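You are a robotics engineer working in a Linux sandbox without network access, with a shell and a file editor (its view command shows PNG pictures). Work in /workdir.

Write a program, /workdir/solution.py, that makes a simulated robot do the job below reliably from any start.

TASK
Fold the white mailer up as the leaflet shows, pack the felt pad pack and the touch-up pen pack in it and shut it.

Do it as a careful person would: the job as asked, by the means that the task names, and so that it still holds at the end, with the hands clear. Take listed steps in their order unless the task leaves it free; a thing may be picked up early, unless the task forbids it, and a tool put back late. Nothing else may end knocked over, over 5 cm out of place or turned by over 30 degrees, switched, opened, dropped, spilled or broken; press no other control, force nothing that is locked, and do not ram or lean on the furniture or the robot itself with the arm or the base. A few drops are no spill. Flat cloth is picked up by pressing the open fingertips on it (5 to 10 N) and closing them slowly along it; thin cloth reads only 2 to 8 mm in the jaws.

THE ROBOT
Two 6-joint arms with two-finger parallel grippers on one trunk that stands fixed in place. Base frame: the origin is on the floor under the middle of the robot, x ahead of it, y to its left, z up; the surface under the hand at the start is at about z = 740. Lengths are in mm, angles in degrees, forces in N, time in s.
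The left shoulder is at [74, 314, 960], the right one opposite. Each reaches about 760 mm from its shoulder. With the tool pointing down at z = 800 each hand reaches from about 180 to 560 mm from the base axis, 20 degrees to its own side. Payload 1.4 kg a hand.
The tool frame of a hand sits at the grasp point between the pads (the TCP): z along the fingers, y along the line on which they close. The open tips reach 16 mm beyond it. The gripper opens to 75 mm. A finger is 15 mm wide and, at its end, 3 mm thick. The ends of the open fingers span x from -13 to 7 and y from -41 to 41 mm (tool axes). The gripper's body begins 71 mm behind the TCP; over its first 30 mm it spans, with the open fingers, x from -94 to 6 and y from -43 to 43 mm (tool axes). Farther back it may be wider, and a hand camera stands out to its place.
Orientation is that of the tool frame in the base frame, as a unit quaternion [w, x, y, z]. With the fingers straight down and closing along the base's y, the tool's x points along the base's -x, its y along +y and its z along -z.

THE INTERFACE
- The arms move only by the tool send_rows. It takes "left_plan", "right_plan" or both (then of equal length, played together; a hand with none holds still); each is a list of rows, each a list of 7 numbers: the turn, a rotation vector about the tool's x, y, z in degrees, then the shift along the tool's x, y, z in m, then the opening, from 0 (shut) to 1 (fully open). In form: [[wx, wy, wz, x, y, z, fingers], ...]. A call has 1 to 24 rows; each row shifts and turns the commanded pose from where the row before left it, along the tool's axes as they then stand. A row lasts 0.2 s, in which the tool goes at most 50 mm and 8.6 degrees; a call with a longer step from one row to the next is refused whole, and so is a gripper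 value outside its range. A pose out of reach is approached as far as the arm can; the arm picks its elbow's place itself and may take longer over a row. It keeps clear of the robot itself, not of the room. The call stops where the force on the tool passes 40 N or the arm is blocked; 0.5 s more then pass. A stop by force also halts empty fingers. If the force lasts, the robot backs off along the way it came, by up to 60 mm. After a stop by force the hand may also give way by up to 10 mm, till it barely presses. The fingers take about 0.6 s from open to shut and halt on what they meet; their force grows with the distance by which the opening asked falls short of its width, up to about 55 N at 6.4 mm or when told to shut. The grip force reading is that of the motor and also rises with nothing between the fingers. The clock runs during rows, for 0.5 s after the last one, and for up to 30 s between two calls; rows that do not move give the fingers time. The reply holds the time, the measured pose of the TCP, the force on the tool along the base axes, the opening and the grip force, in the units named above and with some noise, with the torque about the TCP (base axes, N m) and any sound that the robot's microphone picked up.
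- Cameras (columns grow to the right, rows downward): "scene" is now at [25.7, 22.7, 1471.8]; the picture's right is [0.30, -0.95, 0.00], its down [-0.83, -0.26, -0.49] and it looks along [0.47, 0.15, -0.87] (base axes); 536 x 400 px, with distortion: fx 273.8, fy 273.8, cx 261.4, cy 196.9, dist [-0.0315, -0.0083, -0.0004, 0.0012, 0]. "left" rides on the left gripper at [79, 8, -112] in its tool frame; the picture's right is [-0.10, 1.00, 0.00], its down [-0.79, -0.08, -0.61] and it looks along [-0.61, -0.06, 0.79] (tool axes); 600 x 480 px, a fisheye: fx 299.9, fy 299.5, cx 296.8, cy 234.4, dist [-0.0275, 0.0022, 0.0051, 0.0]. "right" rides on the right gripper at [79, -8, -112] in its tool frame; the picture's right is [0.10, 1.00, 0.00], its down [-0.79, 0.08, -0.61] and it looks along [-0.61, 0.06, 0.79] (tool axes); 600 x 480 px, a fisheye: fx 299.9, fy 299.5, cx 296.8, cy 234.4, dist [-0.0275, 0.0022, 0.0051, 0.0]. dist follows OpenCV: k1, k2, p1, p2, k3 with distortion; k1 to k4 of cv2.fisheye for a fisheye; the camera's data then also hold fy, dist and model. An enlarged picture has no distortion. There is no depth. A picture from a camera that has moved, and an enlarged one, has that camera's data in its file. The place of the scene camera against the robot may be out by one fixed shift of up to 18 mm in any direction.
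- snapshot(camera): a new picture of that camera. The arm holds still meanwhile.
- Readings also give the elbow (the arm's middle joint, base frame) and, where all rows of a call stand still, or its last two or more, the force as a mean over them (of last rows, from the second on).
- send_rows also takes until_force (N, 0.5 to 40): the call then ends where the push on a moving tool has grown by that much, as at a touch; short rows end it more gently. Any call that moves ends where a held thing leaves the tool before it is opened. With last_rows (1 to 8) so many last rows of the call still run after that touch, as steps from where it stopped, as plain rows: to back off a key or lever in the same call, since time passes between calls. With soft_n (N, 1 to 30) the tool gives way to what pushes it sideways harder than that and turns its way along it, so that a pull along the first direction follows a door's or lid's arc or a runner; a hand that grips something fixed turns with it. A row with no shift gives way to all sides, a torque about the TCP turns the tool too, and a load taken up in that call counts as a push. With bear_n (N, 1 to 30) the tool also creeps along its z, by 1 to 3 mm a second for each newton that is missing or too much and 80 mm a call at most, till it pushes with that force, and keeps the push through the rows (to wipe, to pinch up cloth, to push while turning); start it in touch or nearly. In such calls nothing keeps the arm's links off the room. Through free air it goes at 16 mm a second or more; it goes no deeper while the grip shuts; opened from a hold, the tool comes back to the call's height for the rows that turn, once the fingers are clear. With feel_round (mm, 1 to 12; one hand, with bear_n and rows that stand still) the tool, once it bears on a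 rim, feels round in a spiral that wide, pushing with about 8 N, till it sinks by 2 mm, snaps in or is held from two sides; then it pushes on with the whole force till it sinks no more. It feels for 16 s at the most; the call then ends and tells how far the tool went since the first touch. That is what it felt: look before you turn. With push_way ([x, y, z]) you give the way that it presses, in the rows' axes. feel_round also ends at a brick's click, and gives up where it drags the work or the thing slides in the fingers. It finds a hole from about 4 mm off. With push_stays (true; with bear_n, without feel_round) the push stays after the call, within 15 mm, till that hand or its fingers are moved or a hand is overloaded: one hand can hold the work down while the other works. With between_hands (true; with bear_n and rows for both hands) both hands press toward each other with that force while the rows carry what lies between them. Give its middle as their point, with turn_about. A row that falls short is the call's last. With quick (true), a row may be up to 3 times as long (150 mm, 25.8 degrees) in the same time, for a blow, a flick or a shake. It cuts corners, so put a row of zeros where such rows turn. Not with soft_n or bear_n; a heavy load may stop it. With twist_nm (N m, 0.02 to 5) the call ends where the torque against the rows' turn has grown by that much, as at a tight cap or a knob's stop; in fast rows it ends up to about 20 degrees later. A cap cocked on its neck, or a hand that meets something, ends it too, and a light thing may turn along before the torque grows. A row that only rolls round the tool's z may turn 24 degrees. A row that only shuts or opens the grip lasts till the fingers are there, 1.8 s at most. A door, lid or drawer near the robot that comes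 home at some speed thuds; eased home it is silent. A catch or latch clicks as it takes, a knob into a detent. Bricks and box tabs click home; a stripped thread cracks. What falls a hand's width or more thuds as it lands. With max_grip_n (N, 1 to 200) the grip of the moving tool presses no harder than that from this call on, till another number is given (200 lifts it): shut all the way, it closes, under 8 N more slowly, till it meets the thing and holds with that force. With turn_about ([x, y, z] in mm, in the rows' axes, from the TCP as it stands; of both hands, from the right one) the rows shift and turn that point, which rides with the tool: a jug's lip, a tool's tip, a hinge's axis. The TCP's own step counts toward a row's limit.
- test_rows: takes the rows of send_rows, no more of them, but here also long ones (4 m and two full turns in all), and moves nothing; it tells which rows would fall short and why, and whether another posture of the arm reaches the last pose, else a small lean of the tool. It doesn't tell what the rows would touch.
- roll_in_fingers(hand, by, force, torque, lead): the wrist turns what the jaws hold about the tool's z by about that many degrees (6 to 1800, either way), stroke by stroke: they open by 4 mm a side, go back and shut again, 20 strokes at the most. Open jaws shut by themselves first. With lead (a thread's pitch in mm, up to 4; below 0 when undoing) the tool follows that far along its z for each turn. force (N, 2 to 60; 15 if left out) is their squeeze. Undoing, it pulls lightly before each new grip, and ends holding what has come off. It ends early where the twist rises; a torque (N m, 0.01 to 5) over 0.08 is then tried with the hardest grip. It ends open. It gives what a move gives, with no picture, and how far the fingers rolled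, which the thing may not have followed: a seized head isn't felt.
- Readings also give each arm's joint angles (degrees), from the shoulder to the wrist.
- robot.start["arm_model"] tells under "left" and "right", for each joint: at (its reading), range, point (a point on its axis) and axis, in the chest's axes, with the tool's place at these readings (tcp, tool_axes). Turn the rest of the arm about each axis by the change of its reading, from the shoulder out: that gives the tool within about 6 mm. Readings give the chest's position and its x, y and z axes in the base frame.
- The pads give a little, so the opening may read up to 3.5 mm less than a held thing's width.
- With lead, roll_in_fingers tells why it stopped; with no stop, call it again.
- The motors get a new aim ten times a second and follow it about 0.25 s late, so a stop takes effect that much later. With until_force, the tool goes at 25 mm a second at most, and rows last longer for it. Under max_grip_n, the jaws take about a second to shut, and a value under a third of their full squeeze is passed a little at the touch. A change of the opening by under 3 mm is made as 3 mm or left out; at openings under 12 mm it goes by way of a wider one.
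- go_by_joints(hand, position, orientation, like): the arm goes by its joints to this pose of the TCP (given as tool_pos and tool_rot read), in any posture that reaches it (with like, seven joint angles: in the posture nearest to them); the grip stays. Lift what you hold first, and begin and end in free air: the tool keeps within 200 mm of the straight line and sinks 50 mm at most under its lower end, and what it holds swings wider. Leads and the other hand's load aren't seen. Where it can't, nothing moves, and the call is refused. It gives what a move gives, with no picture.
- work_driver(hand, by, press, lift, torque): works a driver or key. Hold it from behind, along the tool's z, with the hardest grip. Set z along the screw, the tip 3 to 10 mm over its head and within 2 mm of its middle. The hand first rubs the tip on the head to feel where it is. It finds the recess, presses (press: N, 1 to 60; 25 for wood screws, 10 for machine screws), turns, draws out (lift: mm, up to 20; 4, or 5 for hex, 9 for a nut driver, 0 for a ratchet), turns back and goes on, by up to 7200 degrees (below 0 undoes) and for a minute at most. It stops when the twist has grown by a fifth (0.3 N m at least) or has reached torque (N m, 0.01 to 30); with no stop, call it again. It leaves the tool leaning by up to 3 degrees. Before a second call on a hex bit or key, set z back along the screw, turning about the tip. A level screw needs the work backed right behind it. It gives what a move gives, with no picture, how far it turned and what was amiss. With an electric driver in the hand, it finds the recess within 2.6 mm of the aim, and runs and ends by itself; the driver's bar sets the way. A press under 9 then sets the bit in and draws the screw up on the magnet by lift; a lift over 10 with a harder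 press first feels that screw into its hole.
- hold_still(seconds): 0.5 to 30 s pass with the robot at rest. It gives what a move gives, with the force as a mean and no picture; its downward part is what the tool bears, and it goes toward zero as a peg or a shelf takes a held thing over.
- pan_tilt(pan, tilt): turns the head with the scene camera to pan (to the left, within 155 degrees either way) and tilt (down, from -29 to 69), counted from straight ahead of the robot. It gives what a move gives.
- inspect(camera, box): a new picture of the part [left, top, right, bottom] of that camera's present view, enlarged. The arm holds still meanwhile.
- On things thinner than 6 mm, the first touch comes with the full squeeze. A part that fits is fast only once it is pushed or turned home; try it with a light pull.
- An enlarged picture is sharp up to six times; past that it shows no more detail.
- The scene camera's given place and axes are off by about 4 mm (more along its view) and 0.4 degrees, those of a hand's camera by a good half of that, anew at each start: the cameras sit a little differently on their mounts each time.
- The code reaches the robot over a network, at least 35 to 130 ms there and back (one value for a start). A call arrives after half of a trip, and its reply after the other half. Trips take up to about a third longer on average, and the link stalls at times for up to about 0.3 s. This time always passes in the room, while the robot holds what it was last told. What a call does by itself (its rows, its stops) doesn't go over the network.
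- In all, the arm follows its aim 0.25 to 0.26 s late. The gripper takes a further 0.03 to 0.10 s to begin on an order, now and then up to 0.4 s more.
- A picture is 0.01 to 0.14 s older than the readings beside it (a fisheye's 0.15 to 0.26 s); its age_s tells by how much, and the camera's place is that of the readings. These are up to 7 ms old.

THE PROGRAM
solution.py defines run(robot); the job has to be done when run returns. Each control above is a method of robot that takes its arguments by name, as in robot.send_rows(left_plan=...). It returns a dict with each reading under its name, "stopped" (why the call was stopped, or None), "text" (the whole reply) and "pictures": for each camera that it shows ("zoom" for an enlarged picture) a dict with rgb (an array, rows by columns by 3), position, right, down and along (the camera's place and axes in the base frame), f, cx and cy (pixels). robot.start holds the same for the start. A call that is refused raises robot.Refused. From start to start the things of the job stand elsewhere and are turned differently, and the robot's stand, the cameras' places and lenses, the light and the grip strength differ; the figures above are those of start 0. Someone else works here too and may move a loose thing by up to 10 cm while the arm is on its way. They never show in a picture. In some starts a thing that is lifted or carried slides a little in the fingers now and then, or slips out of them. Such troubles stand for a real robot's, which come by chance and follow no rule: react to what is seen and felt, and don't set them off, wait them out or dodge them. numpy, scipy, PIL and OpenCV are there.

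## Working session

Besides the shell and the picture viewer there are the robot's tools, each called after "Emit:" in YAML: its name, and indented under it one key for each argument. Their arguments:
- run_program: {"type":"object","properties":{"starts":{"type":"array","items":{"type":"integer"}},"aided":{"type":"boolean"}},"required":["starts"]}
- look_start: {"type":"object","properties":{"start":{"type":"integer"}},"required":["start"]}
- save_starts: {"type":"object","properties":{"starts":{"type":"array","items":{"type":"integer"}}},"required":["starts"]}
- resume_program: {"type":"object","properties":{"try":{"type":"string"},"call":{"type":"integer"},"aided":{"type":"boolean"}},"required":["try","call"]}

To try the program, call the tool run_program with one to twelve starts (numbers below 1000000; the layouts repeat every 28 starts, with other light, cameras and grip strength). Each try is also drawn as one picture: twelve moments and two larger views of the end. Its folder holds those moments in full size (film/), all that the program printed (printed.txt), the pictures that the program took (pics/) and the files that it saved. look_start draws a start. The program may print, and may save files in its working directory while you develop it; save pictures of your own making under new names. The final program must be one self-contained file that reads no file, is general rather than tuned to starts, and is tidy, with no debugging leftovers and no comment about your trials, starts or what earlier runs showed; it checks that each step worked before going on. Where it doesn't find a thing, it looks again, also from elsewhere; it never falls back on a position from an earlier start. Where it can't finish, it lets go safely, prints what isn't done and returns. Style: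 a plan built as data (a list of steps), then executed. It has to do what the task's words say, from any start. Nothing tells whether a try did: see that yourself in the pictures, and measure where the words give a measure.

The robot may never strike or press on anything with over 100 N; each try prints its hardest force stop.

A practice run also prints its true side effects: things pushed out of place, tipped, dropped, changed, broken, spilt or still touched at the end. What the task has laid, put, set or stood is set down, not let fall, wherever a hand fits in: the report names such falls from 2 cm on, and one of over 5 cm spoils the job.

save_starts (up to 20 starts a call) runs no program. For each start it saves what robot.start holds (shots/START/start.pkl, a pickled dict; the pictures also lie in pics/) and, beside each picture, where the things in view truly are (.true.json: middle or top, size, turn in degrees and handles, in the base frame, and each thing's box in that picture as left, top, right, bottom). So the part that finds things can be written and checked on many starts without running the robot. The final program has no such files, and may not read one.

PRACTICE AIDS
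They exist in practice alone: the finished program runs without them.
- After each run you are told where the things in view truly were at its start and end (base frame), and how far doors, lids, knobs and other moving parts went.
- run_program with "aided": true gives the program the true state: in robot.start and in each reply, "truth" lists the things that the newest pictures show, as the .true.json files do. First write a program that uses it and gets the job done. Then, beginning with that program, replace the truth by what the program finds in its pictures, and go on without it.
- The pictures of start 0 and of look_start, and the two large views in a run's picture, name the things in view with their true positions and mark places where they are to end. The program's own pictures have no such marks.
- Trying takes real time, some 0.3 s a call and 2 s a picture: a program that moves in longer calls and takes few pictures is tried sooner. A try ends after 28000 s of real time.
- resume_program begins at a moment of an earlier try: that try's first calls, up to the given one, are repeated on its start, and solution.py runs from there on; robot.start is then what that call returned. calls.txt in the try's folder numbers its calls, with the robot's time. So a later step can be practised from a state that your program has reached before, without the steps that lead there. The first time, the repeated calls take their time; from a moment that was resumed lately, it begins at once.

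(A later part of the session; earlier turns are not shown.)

```bash
cd /workdir/dev; sed -n 291,540p ops.py; cat aided.py
```

```text
        self.go(arm, edge(262, 62), self.flap_way(arm, 262, 62, 30), speed=14)

    def roll_flap(self, arm):
        """Push the outer wall up and keep it there with the outer finger, while the inner one curls the flap down inside.
        Then pinch both walls, rock the inner one upright and press its tab into the slot."""
        def peg(a):
            r, inward = along(a, [6, 30, 50], [161, 153, 140], [3, 1.5, 0])
            _, y, z = swung('left outer', a, [0, r, 0])
            return self.flap_way(arm, y, z, 58, force=(rot(X, a) @ [0, -inward, 2])[1:], my_outer=min(a, 90))
        self.hold(self.other(arm), 'tray')
        self.go(arm, self.flap_way(arm, 245, 45, 30), self.flap_way(arm, 228, 9, 58), self.flap_way(arm, 185, 5, 58, my_top=40), speed=12)
        self.go(arm, self.flap_way(arm, 163, 3, 58, force=(-4, -1.5), my_top=45), speed=6, rest=2)
        self.log('under')
        self.go(arm, *map(peg, (8, 14, 20, 26)), speed=4, rest=1)
        self.log('26')
        self.go(arm, *map(peg, range(31, 88, 8)), speed=7, rest=2)
        self.log('up', True)
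        self.go(arm, self.flap_way(arm, 102, 46, 58, 16, 1, (-2, 0)), self.flap_way(arm, 98, 46, 56, 28, 1, (-2, 0)),
                self.flap_way(arm, 97, 46, 48, 48, 1, (-2, 0), my_top=50), speed=4, rest=1)
        self.log('open', True)
        self.go(arm, self.flap_way(arm, 55, 72, 28, 51, -1, (-1.5, -2), my_top=75), self.flap_way(arm, 53, 59, 14, 52, -1, (0, -3), my_top=90), speed=5, rest=1)
        self.log('over', True)
        self.go(arm, self.flap_way(arm, 53, 46, 10, 48, -1, (0, -3), my_inner=22), self.flap_way(arm, 58, 32, 6, 39, -1, (0, -2), my_inner=45),
                self.flap_way(arm, 68, 22, 3, 27, -1, (0, -1), my_inner=65), speed=4, rest=1)
        self.log('down', True)
        self.go(arm, self.flap_way(arm, 86, 22, 0, 0, my_inner=90), rest=2, max_grip_n=25)
        self.log('pinch')
        for lean, pull in ((12, 4), (18, 6), (24, 8), (24, 10)):
            if arm.width > 15.5 or lean > 12:
                self.go(arm, self.flap_way(arm, 88, 25, lean, 0, force=(0, pull)), rest=2)
                self.log('rock')
            self.go(arm, self.flap_way(arm, 89, 24, 0, 0, force=(0, pull)), rest=3)
            self.log('pull')
            if arm.width < 12:
                break
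        self.rig.heard.clear()
        for force in (16, 24, 30, 34):
            self.go(arm, self.flap_way(arm, 88, 22, 0, 0, force=(0, -force)), rest=3)
            self.log('push')
            if 'click' in self.rig.heard:
                self.locked.add(arm.name)
                break
        self.go(arm, [0, 0, 0])
        self.go(arm, self.flap_way(arm, 89, 20, 0, 30), self.flap_way(arm, 89, 85, 0, 30), speed=10, rest=1)
        self.leave(arm)

    def withdraw(self):
        """Take both hands off the mailer and out of the head camera's view."""
        for arm in self.holds:
            if self.holds[arm]:
                self.leave(arm)
        self.clear_view()

    def pack_in(self, name, arm):
        """Set a pack on the floor of the tray, clear of where the wings and the tuck will come down."""
        (x, y, z, offset, lean), width = BERTHS[name], PACKS[name][1]

        def over(x, y, z, lean=lean, opening=0):
            return self.way(arm, [x, y, z], rot(Y, -lean) @ tool(-90, 70), (0, -opening / 2, TIP))[0]

        def ways(pack):
            for grasp in grasps(pack, 70, offset):
                for extra in (0, -360 * arm.side):
                    yield carried(grasp, beside[:3, 3] * (X + Y) + grasp[:3, 3] * Z, gap(grasp, beside)[1][2] + extra, 9)
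        beside = over(-15, 215, 22, 0)
        self.withdraw()
        if self.tries:
            self.see_packs()
        if name in self.packed:
            return
        way = self.take(arm, name, ways)
        self.carry(arm, name, *[raised(T, 18) for T in way])
        self.carry(arm, name, over(-15, 215, 86, 4), over(-12, y + 10, 86, 6), over(x / 2 - 8, y, 58, lean / 2 + 3), over(x - 3, y, 38))
        self.log('in')
        self.carry(arm, name, over(x - 2, y, z + 9), over(x, y, z), speed=4)
        self.log('set', True)
        self.set_grip(arm, width + 7)
        if name == 'felt pad pack':
            # The pack has tipped flat, so the front fingertip can slide it to the back wall and make room for the other.
            self.go(arm, *[(over(x, y - offset, 12, 19, opening), opening) for x, opening in ((-9, 50), (10, 35), (2, 35))], speed=5)
            self.log('shove', True)
        self.go(arm, over(x - lean / 4, y, 42), speed=8, max_grip_n=200)
        self.go(arm, over(-12, y, 70, 8), over(-15, y + 40, 100, 6), over(-30, 215, 120, 0), speed=10)
        self.look()
        self.see_packs()

    def see_packs(self):
        """Note which packs lie in the tray."""
        view = self.eyes.zoom(at(self.box, CUBE * [150, 230, 120]))
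        outlines = {name: spot_packed(view, self.box, name) for name in PACKS}
        self.packed = {name: outline for name, outline in outlines.items() if outline is not None}
        self.log(' '.join(f'{name[:3]} {P.min(0)}..{P.max(0)}' for name, P in self.packed.items()))

    def frame(self, panel, **folds):
        return panel_poses(np.eye(4), {**self.folds, **{k.replace('_', ' '): v for k, v in folds.items()}})[panel]

    def flap_height(self, side):
        return at(self.frame(side + ' inner'), [0, 213 if side == 'left' else -213, 0])[2]

    def is_shut(self):
        """Whether the lid lies level, with the tuck inside the front wall."""
        return self.folds['lid'] >= 86 and at(self.frame('tuck'), [240, 0, 0])[0] > -54

    def hold_wall(self, arm):
        def wall(y, z, opening, force=0.):
            return self.way(arm, [-51.5, y, z], tool(-90, 31), (6, 0, TIP), (0, 0, -force), opening)
        if self.holds[self.other(arm)]:
            self.let_go(self.other(arm))
            self.look()
        if self.holds[arm] != 'front wall':
            self.holds[arm] = 'front wall'
            self.go(arm, wall(150, 120, 24), wall(90, 85, 24), wall(52, 46, 24), speed=14)
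            self.go(arm, wall(52, 46, 0), wall(52, 46, 0, 3), rest=3, max_grip_n=40)
            self.log('hold')
            self.look()

    def hold_lid(self, arm):
        def lid(y, u, opening, force=0., az=-90, dip=26):
            F = self.frame('lid')
            return self.way(arm, at(F, [109.5 + u, y, 0]), F[:3, :3] @ rot(Y, 90) @ tool(az, dip), (6, 0, TIP), (0, 0, -force), opening)
        if self.holds[arm] != 'lid':
            self.travel({each: self.way(each, [-20, 200, 150], tool(-80, 45))[0] for each in self.holds})
            self.holds[arm] = 'lid'
            self.go(arm, self.way(arm, [-10, 175, 125], tool(-80, 38)), lid(150, 56, 50, az=-83, dip=32), lid(110, 40, 50, az=-86, dip=29),
                    lid(64, 22, 44), speed=16)
            self.go(arm, lid(64, 22, 0), lid(64, 22, 0, 4), rest=3, max_grip_n=45)
            self.log('hold')
            self.look()

    def let_go(self, arm):
        """Open the fingers that pinch the lid or the front wall, and draw them back."""
        lid, self.holds[arm] = self.holds[arm] == 'lid', None
        self.go(arm, [0, 0, 0], 44 if lid else 24, speed=14)
        self.go(arm, nudge(arm.goal @ pose([0, 0, -85 if lid else -70]), [0, 0, 0, 0, 0, 6 * arm.side * lid]), speed=14)

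    def fold_tuck(self, arm):
        self.hold_lid(self.other(arm))

        def tuck(a, s=None, force=0., y=15, tuck=None):
            s = s or np.interp(a, [90, 150], [45, 39])
            F = self.frame('tuck', tuck=a)
            R = tool(*along(a, [-20, 40, 90, 160], [-78, -80, -80, -68], [34, 38, 48, 50]))
            return self.way(arm, at(F, [208.4 + s, y, -6]), R, END, F[:3, 2] * force, 0, tuck=max(a - 6, 0) if tuck is None else tuck)
        start = self.folds['tuck'] - 8
        self.go(arm, self.way(arm, [20, 150, 195], tool(-76, 34), grip=0), tuck(start - 18, y=95), tuck(start - 18))
        self.go(arm, tuck(start, force=1), speed=7)
        self.sweep(arm, tuck, start, 165, 4, 10)
        self.log('tuck', True)
        if self.tries:
            self.rig.dwell(10 * self.tries)
        self.go(arm, *[tuck(a, tuck=max(a - 6, 80)) for a in range(140, 59, -20)], tuck(50, 60, tuck=80), speed=10)

    def fold_wing(self, arm):
        def wing(a, d=36, force=0., wing=None):
            F = self.frame('left wing', left_wing=a)
            R = tool(*along(a, [0, 170], [-76, -45], [28, 24], [0, 40]))
            return self.way(arm, at(F, [109.5 + 40, 81 + d, -7]), R, END, F[:3, 2] * force, 0, my_wing=max(a - 8, 0) if wing is None else wing)
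        (self.hold_lid if arm is self.right else self.hold_wall)(self.other(arm))
        start = self.folds[arm.name + ' wing'] - 22
        self.go(arm, self.way(arm, [15, 175, 145], tool(-76, 38), grip=0), wing(start, 75), wing(start))
        self.sweep(arm, wing, start, 178, 2, 7, 26)
        self.rig.dwell(5 + 15 * self.tries)
        self.log('wing')
        self.go(arm, *[wing(a, force=1, wing=a - 8) for a in range(160, 99, -20)], wing(80, wing=90), speed=6)
        self.log('back')
        self.go(arm, wing(60, wing=90), wing(60, 80, wing=90), speed=8)

    def recover(self):
        """After a mishap, take both hands off whatever they touch."""
        for arm in self.holds:
            if arm in self.taken and arm.width > 15:
                self.put_back(arm)
            elif self.box is not None and np.linalg.norm(at(arm.now, END) - self.box[:3, 3]) < 270:
                self.leave(arm, 30 if arm.grip < arm.width - 1.5 else None)
            self.holds[arm] = None
        if self.calibrations > 1:
            self.look()

    def wedge(self, arm, lid, tuck, slack, force, lift=0.):
        """The front fingertip on the tuck, and the rear finger behind the corner between tuck and lid."""
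        s, lean = along(lid, [0, 17, 30, 70], [40, 40, 38, 22], [6, 22, 25, 25])
        F = self.frame('lid', lid=lid)
        front, R = at(self.frame('tuck', lid=lid, tuck=tuck), [208.4 + s, 20, -1.5]), rot(Y, -lean)
        to_corner = (at(F, [209.9, 20, -1.5]) - front) @ R[:, 0]
        to_lid = (at(inv(F), front)[2] + 1.5) / -(F[:3, 2] @ R[:, 0])
        opening = min(max(to_corner, to_lid) + slack, OPENING)
        return self.way(arm, front + lift * R[:, 2], R @ tool(-90, np.interp(tuck, [60, 100], [48, 56])), (6, -opening / 2, TIP),
                        (0, 0, -force), opening, lid=lid, tuck=tuck)

    def tuck_in(self, arm):
        """Bring the lid down with its corner wedged between the fingers, which keeps the tuck bent till it is inside."""
        holder = self.other(arm)
        if self.folds['lid'] < 15:
            self.hold_wall(holder)
        lid, tuck = self.folds['lid'], self.folds['tuck']
        self.go(arm, self.way(arm, [-10, 140, 175], tool(-80, 42)), self.way(arm, [25 - lid, 110, 190], tool(-90, 42), grip=52))
        self.go(arm, self.wedge(arm, lid, tuck - 10, 12, 0, 14), rest=1)
        self.go(arm, *[self.wedge(arm, lid, a, *along(a, [85, 115], [12, 2], [1, 2])) for a in np.linspace(tuck - 10, 115, 5)], speed=5, rest=1)
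        self.log('wedge')
        aim = lid
        for _ in range(7):
            aims = np.linspace(aim, min(aim + 22, 73), 4)[1:]
            self.go(arm, *[self.wedge(arm, a, 115, 1, 2.5) for a in aims], speed=6, rest=1)
            self.log('lid %d' % aims[-1])
            if self.holds[holder] and aims[-1] > 15:
                self.let_go(holder)
            self.look(lid=range(int(lid) - 12, int(aims[-1]) + 14, 3), tuck=range(95, 141, 9))
            lid = self.folds['lid']
            aim = min(aims[-1], lid + 4)
            if aims[-1] > 72 and lid > 60:
                return
            if np.linalg.norm(gap(self.box, self.place)[0]) > 60:
                break
        raise Trouble('the lid does not follow the fingers')

    def shut_lid(self, arm):
        """Press the lid home with the rear fingertip, which stays where it lay in the wedge."""
        def top(lid, force, lean=5., lift=0.):
            point = at(self.frame('lid', lid=lid), [109.5 + u, 20, -1.5]) + lift * Z
            return self.way(arm, point, rot(Y, -lean) @ tool(-90, 58), (6, 30, TIP), (0, 0, -force), 60, lid=lid, tuck=200 - lid * 1.22)
        lid, u = self.folds['lid'], 72
        if lid < 64:
            self.tuck_in(arm)
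            lid = self.folds['lid']
            tip = at(inv(self.box @ self.frame('lid')) @ arm.now, [6, arm.side * arm.width / 2, TIP])
            u = np.clip(tip[0] - 109.5, 55, 80)
        else:
            self.go(arm, self.way(arm, [-30, 120, 140], tool(-85, 50), grip=60), top(lid, 0, lift=25))
        self.go(arm, top(lid + 3, 3, 15), speed=4, rest=2)
        self.log('open u=%d' % u)
        self.look(lid=range(55, 93, 3), tuck=range(70, 121, 10))
        tip = at(inv(self.box @ self.frame('lid')) @ arm.now, [6, arm.side * arm.width / 2, TIP])
        u = np.clip(tip[0] - 109.5, 50, 85)
        self.go(arm, top(max(lid, 82), 3, 10), top(90, 4), speed=4, rest=2)
        self.log('down', True)
        self.go(arm, top(90, min(26 + 4 * self.tries, 36)), rest=4)
        self.log('press')
        self.go(arm, top(90, 0), top(90, 0, lift=12), speed=4)
        self.log('ease')
        for each in (arm, self.other(arm)):
            self.leave(each)


# ================================================================ practice only: the truth is logged, never used
DATA,LOG,SEEN=[],[],{}
def _record(job,tag):
    r=job.rig.reply; th=truth(r); job.true_folds.update({k:t['now'] for k,t in th.items() if 'now' in t}); job.true=true_box(r,job.true)
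    DATA.append(dict(call=job.rig.calls,step=job.step,tag=tag,folds=dict(job.true_folds),seen=[k for k in th if k in PANELS],box=job.gauge@job.true,prior=(job.box,dict(job.folds)),levelling=job.eyes.levelling,wood=job.eyes.whole.wood,
        arms={n:(a.true_chain(a.q),a.width) for n,a in job.rig.arms.items()},packs={k:(t['centre'],t['yaw'],t.get('tilt')) for k,t in th.items() if k[-4:]=='pack'},gauge=job.gauge,slack=job.slack(),loose=job.asked))
    pickle.dump(DATA,open('data.pkl','wb'))
_zoom=Eyes.zoom
def _zoomed(self,*a,**k):
    v=_zoom(self,*a,**k)
    if AIDED and JOB.step>5: _record(JOB,JOB.tag)
    return v
Eyes.zoom=_zoomed
def _log(self,tag,pic=False):
    if tag[:2]=='==':
        LOG.append(f'{tag} ({self.step}) call {self.rig.calls}')
        if self.tries: print('again',self.step)
        return
    if isinstance(pic,Arm):
        a=pic; pic=False; N=inv(self.box)@a.now; w=a.width/2
        tag+=f" tip {at(N,[6,w*a.side,TIP]).round(1)} F{a.force.round()}"
        if VERBOSE: self.rig.snapshot(a)
    if (pic and PICS or tag[:7]=='trouble') and self.step>5:
        self.tag=tag; self.eyes.zoom(np.concatenate([at(T,o[1,:,:3]) for T,o in zip(panel_poses(self.box,{**self.folds,**self.true_folds}).values(),FACES)]))
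    o=' '.join(f"{a.name[0]}{at(inv(self.box)@a.now,END).round().astype(int)}w{a.width:.0f}" for a in self.rig.moved if at(a.now,END)[2]<920 and self.box is not None)
    LOG.append(f"  {self.rig.calls} {tag}: {news(self)} | {o}"); open('log.txt','w').write('\n'.join(LOG))
def news(self):
    now=fine(self.rig.reply).split(); seen=SEEN.copy(); SEEN.update({re.match('[a-z]+=|.',w).group():w for w in now})
    return ' '.join(w for w in now if w not in seen.values())
_play=Rig.play
def _played(self,plans,**k):
    self.moved=list(plans); return _play(self,plans,**k)
Rig.play=_played
def short(k): return ''.join(w[0] for w in k.split()) if ' ' in k else k
def brief(f): return ' '.join(f"{short(k)}={v:.0f}" for k,v in f.items() if abs(v)>1.5)
_look=Job.look
def _looked(self,**loose):
    self.tag,self.asked='look',loose or self.loose; free=[*self.slack(),*self.asked]; _look(self,**loose); o=''
    if AIDED:
        d,w=gap(self.gauge@self.true,self.box); bad=[k for k in free if k in DATA[-1]['seen'] and abs(self.folds[k]-self.true_folds[k])>{'front':3,'back':4,'lid':8,'outer':5,'top':99,'inner':99,'tuck':25}.get(k.split()[-1],9)]
        if bad or np.abs(d).max()>3.5 or abs(w[2])>1.2: o=f" OFF {np.r_[d[:2],w[2]]} "+' '.join(f'{short(k)}={self.true_folds[k]:.0f}' for k in bad)
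    LOG.append(f'  {self.rig.calls} look {self.box[:2,3]} {heading(self.box):.1f} q{self.eyes.agreement:.2f} {brief({k:self.folds[k] for k in free})}{o}')
Job.log,Job.look,Job.tag,Job.asked=_log,_looked,'',{}
_find=Bench.find_blank
def _found(self,level=False):
    _find(self,level)
    if AIDED: self.true=true_box(self.rig.reply); self.gauge=self.box@inv(self.true)
    LOG.append(f'  blank {self.box[:2,3]} {heading(self.box):.1f}')
Bench.find_blank=_found
_pack=Bench.find_pack
def _packed(self,n,a):
    T=_pack(self,n,a); LOG.append(f'  {n} {T[:2,3]} {heading(T):.0f}'); return T
Bench.find_pack=_packed
_sight=Bench.sight
def _sighted(self,a,**k):
    self.rig.settle(); N=a.now; ok=_sight(self,a,**k); LOG.append(f'  sight {a.name} {ok} {gap(N,a.now)[0]} {gap(N,a.now)[1]}'); return ok
Bench.sight=_sighted
_call=Rig.call
def _counted(self,c,**k):
    self.calls+=1; r=_call(self,c,**k)
    extra={k for k in set(r)-KNOWN if not any(w in k for w in('stops so far','stopped in','joints allow','mean force','times; it','taken'))}
    if extra or r.get('stopped'): LOG.append(f"    {self.calls} {({k:str(r[k])[:80] for k in extra})} {r.get('stopped')}")
    return r
KNOWN={h+k for h in HANDS for k in('_tool_pos','_tool_rot','_force','_moment','_gripper_width','_grasp_force','_joint angles','_elbow')}|{'time','text','stopped','pictures','truth','chest position','chest axes','head pan, tilt'}
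Rig.call=_counted; Rig.calls=0; Rig.moved=[]
def dump(job):
    e=job.eyes
    return {'arms':{n:a.__dict__ for n,a in job.rig.arms.items()},'job':{k:v for k,v in job.__dict__.items() if k not in('rig','left','right','eyes','holds','taken')},
            'holds':{a.name:v for a,v in job.holds.items()},'eyes':e and ({k:v for k,v in e.whole.pic.items() if k!='rgb'},e.levelling,e.whole.wood,(e.scenery*15).round().astype('u1')),'calls':job.rig.calls}
def restore(robot,st):
    job=Job.__new__(Job); rig=job.rig=Rig.__new__(Rig); rig.robot=robot; rig.reply=robot.start; rig.arms={}; rig.heard=set(); rig.moved=[]
    for n,d in st['arms'].items(): rig.arms[n]=Arm.__new__(Arm); rig.arms[n].__dict__.update(d)
    job.left=rig.left=rig.arms['left']; job.right=rig.right=rig.arms['right']; job.__dict__.update({'taken':{},**st['job']}); rig.calls=st['calls']
    job.holds={a:st.get('holds',{}).get(n) for n,a in rig.arms.items()}
    e=job.eyes=Eyes.__new__(Eyes); pic,e.levelling,wood,sc=st['eyes']; e.scenery=sc/np.float32(15); e.rig=rig; e.whole=e.view({**pic,'rgb':np.full((400,536,3),200,'u1')},wood)
    return job
def run(robot):
    global JOB,AIDED
    AIDED='truth' in robot.start
    if STATE: job=restore(robot,pickle.loads(zlib.decompress(base64.b64decode(STATE))))
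    else: job=Job(robot); job.true_folds={}
    JOB=job
    try:
        for k,step in list(enumerate(PLAN))[FIRST:LAST]:
            pickle.dump(dump(job),open(f'state{k}.pkl','wb')); job.step=k
            if not carry_out(job,step): print('NOT DONE',k,step.title); break
            if k==0: LOG.append(f'  edge {job.edge} leaflet {job.leaflet} place {job.place[:2,3]}')
        else: pickle.dump(dump(job),open(f'state{k+1}.pkl','wb'))
    finally: open('log.txt','w').write('\n'.join(LOG))
    print('end call',job.rig.calls,'looks off:',sum('OFF' in l for l in LOG),brief(job.true_folds or job.folds))
```

```bash
cd /workdir/dev; cat dry.py | cut -c1-260; cat dbg.py | cut -c1-200 | head -40; python -c "import pyflakes" ; python -c "import pycodestyle"; python --version
```

```text
"""dry.py first last [x y yaw] [s:start] [p:rows] [l:limit]: clearances along the plan, offline"""
import sys,pickle,inspect,json,numpy as np,cv2,body
exec(''.join(open(f'/workdir/dev/{n}.py').read() for n in('geo','arm','flat','see','track','push')))
for n in('prep','ops','main'): exec(compile(open(f'/workdir/dev/{n}.py').read(),n,'exec'))
np.set_printoptions(precision=0,suppress=True,linewidth=170)
opt=lambda k,d:([v[2:] for v in sys.argv[1:] if v[:2]==k+':']+[d])[0]
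a=[v for v in sys.argv[1:] if ':' not in v]; first,last=int(a[0]),int(a[1]); cx,cy,yaw=map(float,a[2:5]) if len(a)>2 else(440,20,0)
want=[int(k) for k in opt('p','-1').split(',')]; LIM=float(opt('l',6)); S=opt('s',None)
exec(opt('x','pass'))
class Robot: start=pickle.load(open(f'/workdir/shots/{S or 6}/start.pkl','rb'))
job=Job(Robot); job.box=job.place=on_table(cx,cy,yaw); job.leaflet=np.array([cx,cy])+eval(opt('f','90,-195')); job.edge=200; state={'tilt':0.}; queue=[]; row=0; step=-1; ims=[]; LOW=[]
job.packs={'felt pad pack':on_table(cx-20,cy-405,40,748.5),'pen pack':on_table(cx-20,cy+405,70,748.5)}
if S:
    th={t['name']:t for c in('left','right','scene') for t in json.load(open(f'/workdir/shots/{S}/pics/000_{c}.true.json'))['things']}
    job.box=on_table(*th['white mailer']['centre'][:2],th['white mailer']['yaw']+90)
    job.packs={k:on_table(*th[n]['centre'][:2],th[n]['yaw'],748.5) for k,n in(('felt pad pack',)*2,('pen pack','touch-up pen pack'))}
    pic=Robot.start['pictures']['scene']; v=View(pic,camera_pose(pic)); job.edge=spot_table_edge(v); job.leaflet=spot_leaflet(v,job.box,job.edge)
    job.leaflet=np.array([job.edge+300.,-110])
    while off_leaflet(job.leaflet,at(job.box,EDGE_POINT))<40 and job.leaflet[0]<job.edge+400: job.leaflet+=[5,-10]
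    if S=='10': job.leaflet=np.array([544,-107.])
    job.place=on_table(np.median([job.edge+128,434,job.leaflet[0]-100]),max(20,job.leaflet[1]+195)); print('START',S,'edge',job.edge,'leaflet',job.leaflet,'place',job.place[:2,3])
HP='tip finger carriage body motor lug cam stalk'.split()
ROOM=[('chest',body.Hull(body.cube((-70,125),(-230,230),(860,915))),np.eye(4)),('plate',body.Hull(body.cube((-70,125),(-420,420),(880,905))),np.eye(4)),
      ('leaflet',body.Hull(np.array([(x,y,z) for y in(0,-420) for x,z in((0,0),(134,265),(193,0))],float)),pose([*job.leaflet,740]))]
def note(self,paths,k,n):
    new={}
    for p in paths.values():
        if k<len(p) and isinstance(p[k],tuple): new.update(next((v for v in p[k] if isinstance(v,dict)),{}))
    old=dict(state); state.update(new)
    queue.extend({key:old.get(key,0)+(v-old.get(key,0))*t for key,v in state.items()} for t in np.arange(1,n+1)/n)
def play(self,plans,**kw):
    global row
    near={}; low={}; n=max(map(len,plans.values())); r0=row; margin=(99,'')
    for i in range(n):
        for a,p in plans.items(): a.goal_q,a.grip,a.push=p[i]; a.q=a.goal_q; a.reading=a.chain(a.q)[0]; a.width=a.grip if a.grip or not HELD.get(a) else PACKS[HELD[a]][1]
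        st=dict(queue[min(i,len(queue)-1)]); row+=1
        if not first<=step<=last: continue
        for a in plans: low[a.name[0]]=np.minimum(low.get(a.name[0],999),[a.q[2],a.q[4],88-abs(a.q[3])])
        if LIM<-10:
            for a in plans: m=np.minimum(a.q-a.range[:,0]-[0,0,22,0,6,0],a.range[:,1]-a.q); margin=min(margin,(m.min(),f'{a.name[0]}J{m.argmin()+1}'))
            continue
        B=job.box
        if st['tilt']: B=B@hinge(np.array([51.5,0,0]),Y,st['tilt']); st['back']=max(st['tilt'],st.get('back',0))
        ps={a:body.parts(a,a.goal_q,a.width) for a in self.arms.values()}
        for a,T in REL.items(): ps[a].append(('pack',PK[HELD[a]],a.goal@T))
        d=body.vs_parts(*ps.values(),36); d={k:v-(8 if all(n.rstrip('+-') in HP for n in k) else 28) for k,v in d.items()}
        d={('L'+k[0],'R'+k[1]):v for k,v in d.items()}
        for a in ps:
            if a not in plans and not BOTH: continue
            e={**body.vs_box(ps[a],B,st,LIM),**body.vs_table(ps[a]),**body.vs_parts([p for p in ps[a] if p[0]!='upper'],ROOM+[(k[:3],PK[k],T) for k,T in job.packs.items() if k!=HELD.get(a)],20)}
            d.update({(a.name[0].upper()+m,t):v for (m,t),v in e.items() if not((m[:3]=='tip' and t not in('leaflet','fel','pen') and PLAN[step][1].__name__!='pack_in' or m in('pack','tip+','tip-') and t in('table','floor')) and v>-2.5)})
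            m=np.minimum(a.q-a.range[:,0],a.range[:,1]-a.q); margin=min(margin,(m.min(),f'{a.name[0]}J{m.argmin()+1}'))
        for k,v in d.items():
            if v<LIM and v<near.get(k,(99,))[0] and re.search(opt('o',''),'/'.join(k)): near[k]=(v,row)
        if row in want:
            it=body.scene(B,st,*ps.values())+[(PK[k],T,(0,200,0)) for k,T in job.packs.items() if k not in HELD.values()]; ims.append(np.hstack([body.draw(it,az,el,job.box[:3,3]+[0,0,70],1.0,(500,380)) for az,el in((180,12),(180,90),(110,15))])); cv2.putText(i
    queue.clear()
    if getattr(self,'strain',0)>1.5 and first<=step<=last: print('   STRAIN',[f.filename[0]+str(f.lineno) for f in inspect.stack() if f.filename in('ops','prep')][-1],margin[1],round(self.strain))
    self.strain=0
    for k,v in low.items():
        if v[0]<float(opt('e',0)): print('   ELBOW',[f.filename[0]+str(f.lineno) for f in inspect.stack() if f.filename in('ops','prep')][-1],k,v)
    best={}
    for (m,t),(v,r) in sorted(near.items(),key=lambda t:t[1]): best.setdefault((m[0],t.rstrip('+-')),f'{m}/{t}:{v:.0f}@{r}')
    if LIM>-10 and (near or margin[0]<5): print(f'   {[f.filename[0]+str(f.lineno) for f in inspect.stack() if f.filename in("ops","prep")][-1]} rows {r0+1}-{row}:',' '.join(list(best.values())[:5]),f'{margin[1]} margin {margin[0]:.0f}' if margin[0]<5 else '')
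BOTH=opt('b',0); HELD,REL={},{}; PK={k:body.Hull(body.cube(*[(-v/2,v/2) for v in s])) for k,s in PACKS.items()}
Rig.note,Rig.play=note,play; Rig.call=lambda *a,**k:{}
Arm.now=property(lambda a:a.goal); Job.sight=lambda s,a,**k:a.sightings.append(0) or True
Job.find_blank=lambda s,*a,**k:s.clear_view(); Job.survey=lambda s:s.clear_view(); Job.find_pack=lambda s,n,a:s.packs[n]; Job.pack_in_hand_view=lambda s,a,n:s.packs[n]
_take,_stroke,_pull=Job.take,Pusher.plan,Job.pull_in
def take(s,a,n,w): HELD[a]=n; way=_take(s,a,n,w); REL[a]=inv(a.goal)@s.packs[n]; return way
def pull(s,a,p): print('   pull in'); _pull(s,a,p); s.packs[HELD[a]]=pose(-90*unit((p[:3,3]-a.points[0])*[1,1,0]))@p
def stroke(s,B,G):
    import time; t=time.time(); p=_stroke(s,B,G); n=len(p[job.left])-2
    job.next=next(r[n] for r,m,h in s.strokes(B,G,min(25,s.room(B)-2,s.room(G)-2)) if len(r)>n and all(np.allclose(tips_at(h[a][1][n+1],h[a][0]),p[a][-1]) for a in p))
    print('   stroke to',job.next[:2,3],round(heading(job.next)),'e%d'%min(job.ease(a,[raised(q[0],50),*q,raised(q[-1],60)]) for a,q in p.items()),'%.0fs'%(time.time()-t)); return p
def log(s,tag,*a):
    if tag[:6]=='stroke': s.box=s.next
    if tag=='shove': s.packs['felt pad pack']=pose([9,0,0])@s.packs['felt pad pack']
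    if tag in('down','set'):
        for arm in list(REL): T=arm.goal@REL.pop(arm); s.packs[HELD[arm]]=on_table(*T[:2,3],heading(T),748.5+3*(tag=='set')); 
Job.take,Job.log,Job.pull_in=take,log,pull; Job.slide_blank=lambda s:setattr(s,'box',s.place)
Job.see_packs=lambda s:0
Job.look=lambda s,**k:s.folds.update({k:v for k,v in state.items() if k!='tilt'})
try:
    for step,(_,name,args,*_) in list(enumerate(PLAN))[:last+1]:
        name=name.__name__
        if step<first and step in(1,4,5)+(2,3)*(not S): continue
        if step>=first and not S: print(step,name,args,'row',row)
        HELD.clear()
        if name=='park' and job.parked(args[0]): continue
        getattr(job,name)(*[job.rig.arms.get(a,a) for a in args])
        job.look()
except Trouble as e: print('TROUBLE',e,[f.filename+str(f.lineno) for f in inspect.trace() if f.filename in('ops','prep')])
if ims: cv2.imwrite('/tmp/m.png',np.vstack(ims))


import pickle, time, base64, zlib
np.set_printoptions(precision=1, suppress=True, linewidth=170)
NAMES={'front wall':'front','back wall':'back','lid':'lid','tuck flap':'tuck',**{s+a:s+b for s in('left ','right ') for a,b in(('front ear','front ear'),('back ear','back ear'),('lid wing','wing'),('o
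def truth(r):
    return {NAMES.get(k,k):t for t in r.get('truth',[]) for k in[t['name'].replace('white mailer ','')]}
def true_box(r,old=None):
    th=truth(r)
    if 'white mailer' not in th: return old
    m=th['white mailer']; nm={'front':(-51.5,0),'back':(51.5,0),'left outer':(0,93),'right outer':(0,-93)}
    A=[(v,th[k]['pivot'][:2]) for k,v in nm.items() if k in th]+[((0,0),m['centre'][:2])]
    x=least_squares(lambda x:np.r_[np.ravel([at(pose([x[0],x[1],0],rot([0,0,1],x[2])),[*a,0])[:2]-b for a,b in A]),x[2]-m['yaw']-90],[*m['centre'][:2],m['yaw']+90]).x
    return pose([*x[:2],741.4],rot([0,0,1],x[2]))
def fine(r):
    th=truth(r); m=th.get('white mailer',{})
    return ' '.join(f"{''.join(w[0] for w in k.split()) if ' ' in k else k}={t['now']:.0f}" for k,t in sorted(th.items()) if 'now' in t and abs(t['now'])>1.5)+(f" @{m['centre'][0]:.0f},{m['centre'][1]
Python 3.13.15Traceback (most recent call last):
  File "<string>", line 1, in <module>
    import pyflakes
ModuleNotFoundError: No module named 'pyflakes'
Traceback (most recent call last):
  File "<string>", line 1, in <module>
    import pycodestyle
ModuleNotFoundError: No module named 'pycodestyle'
```

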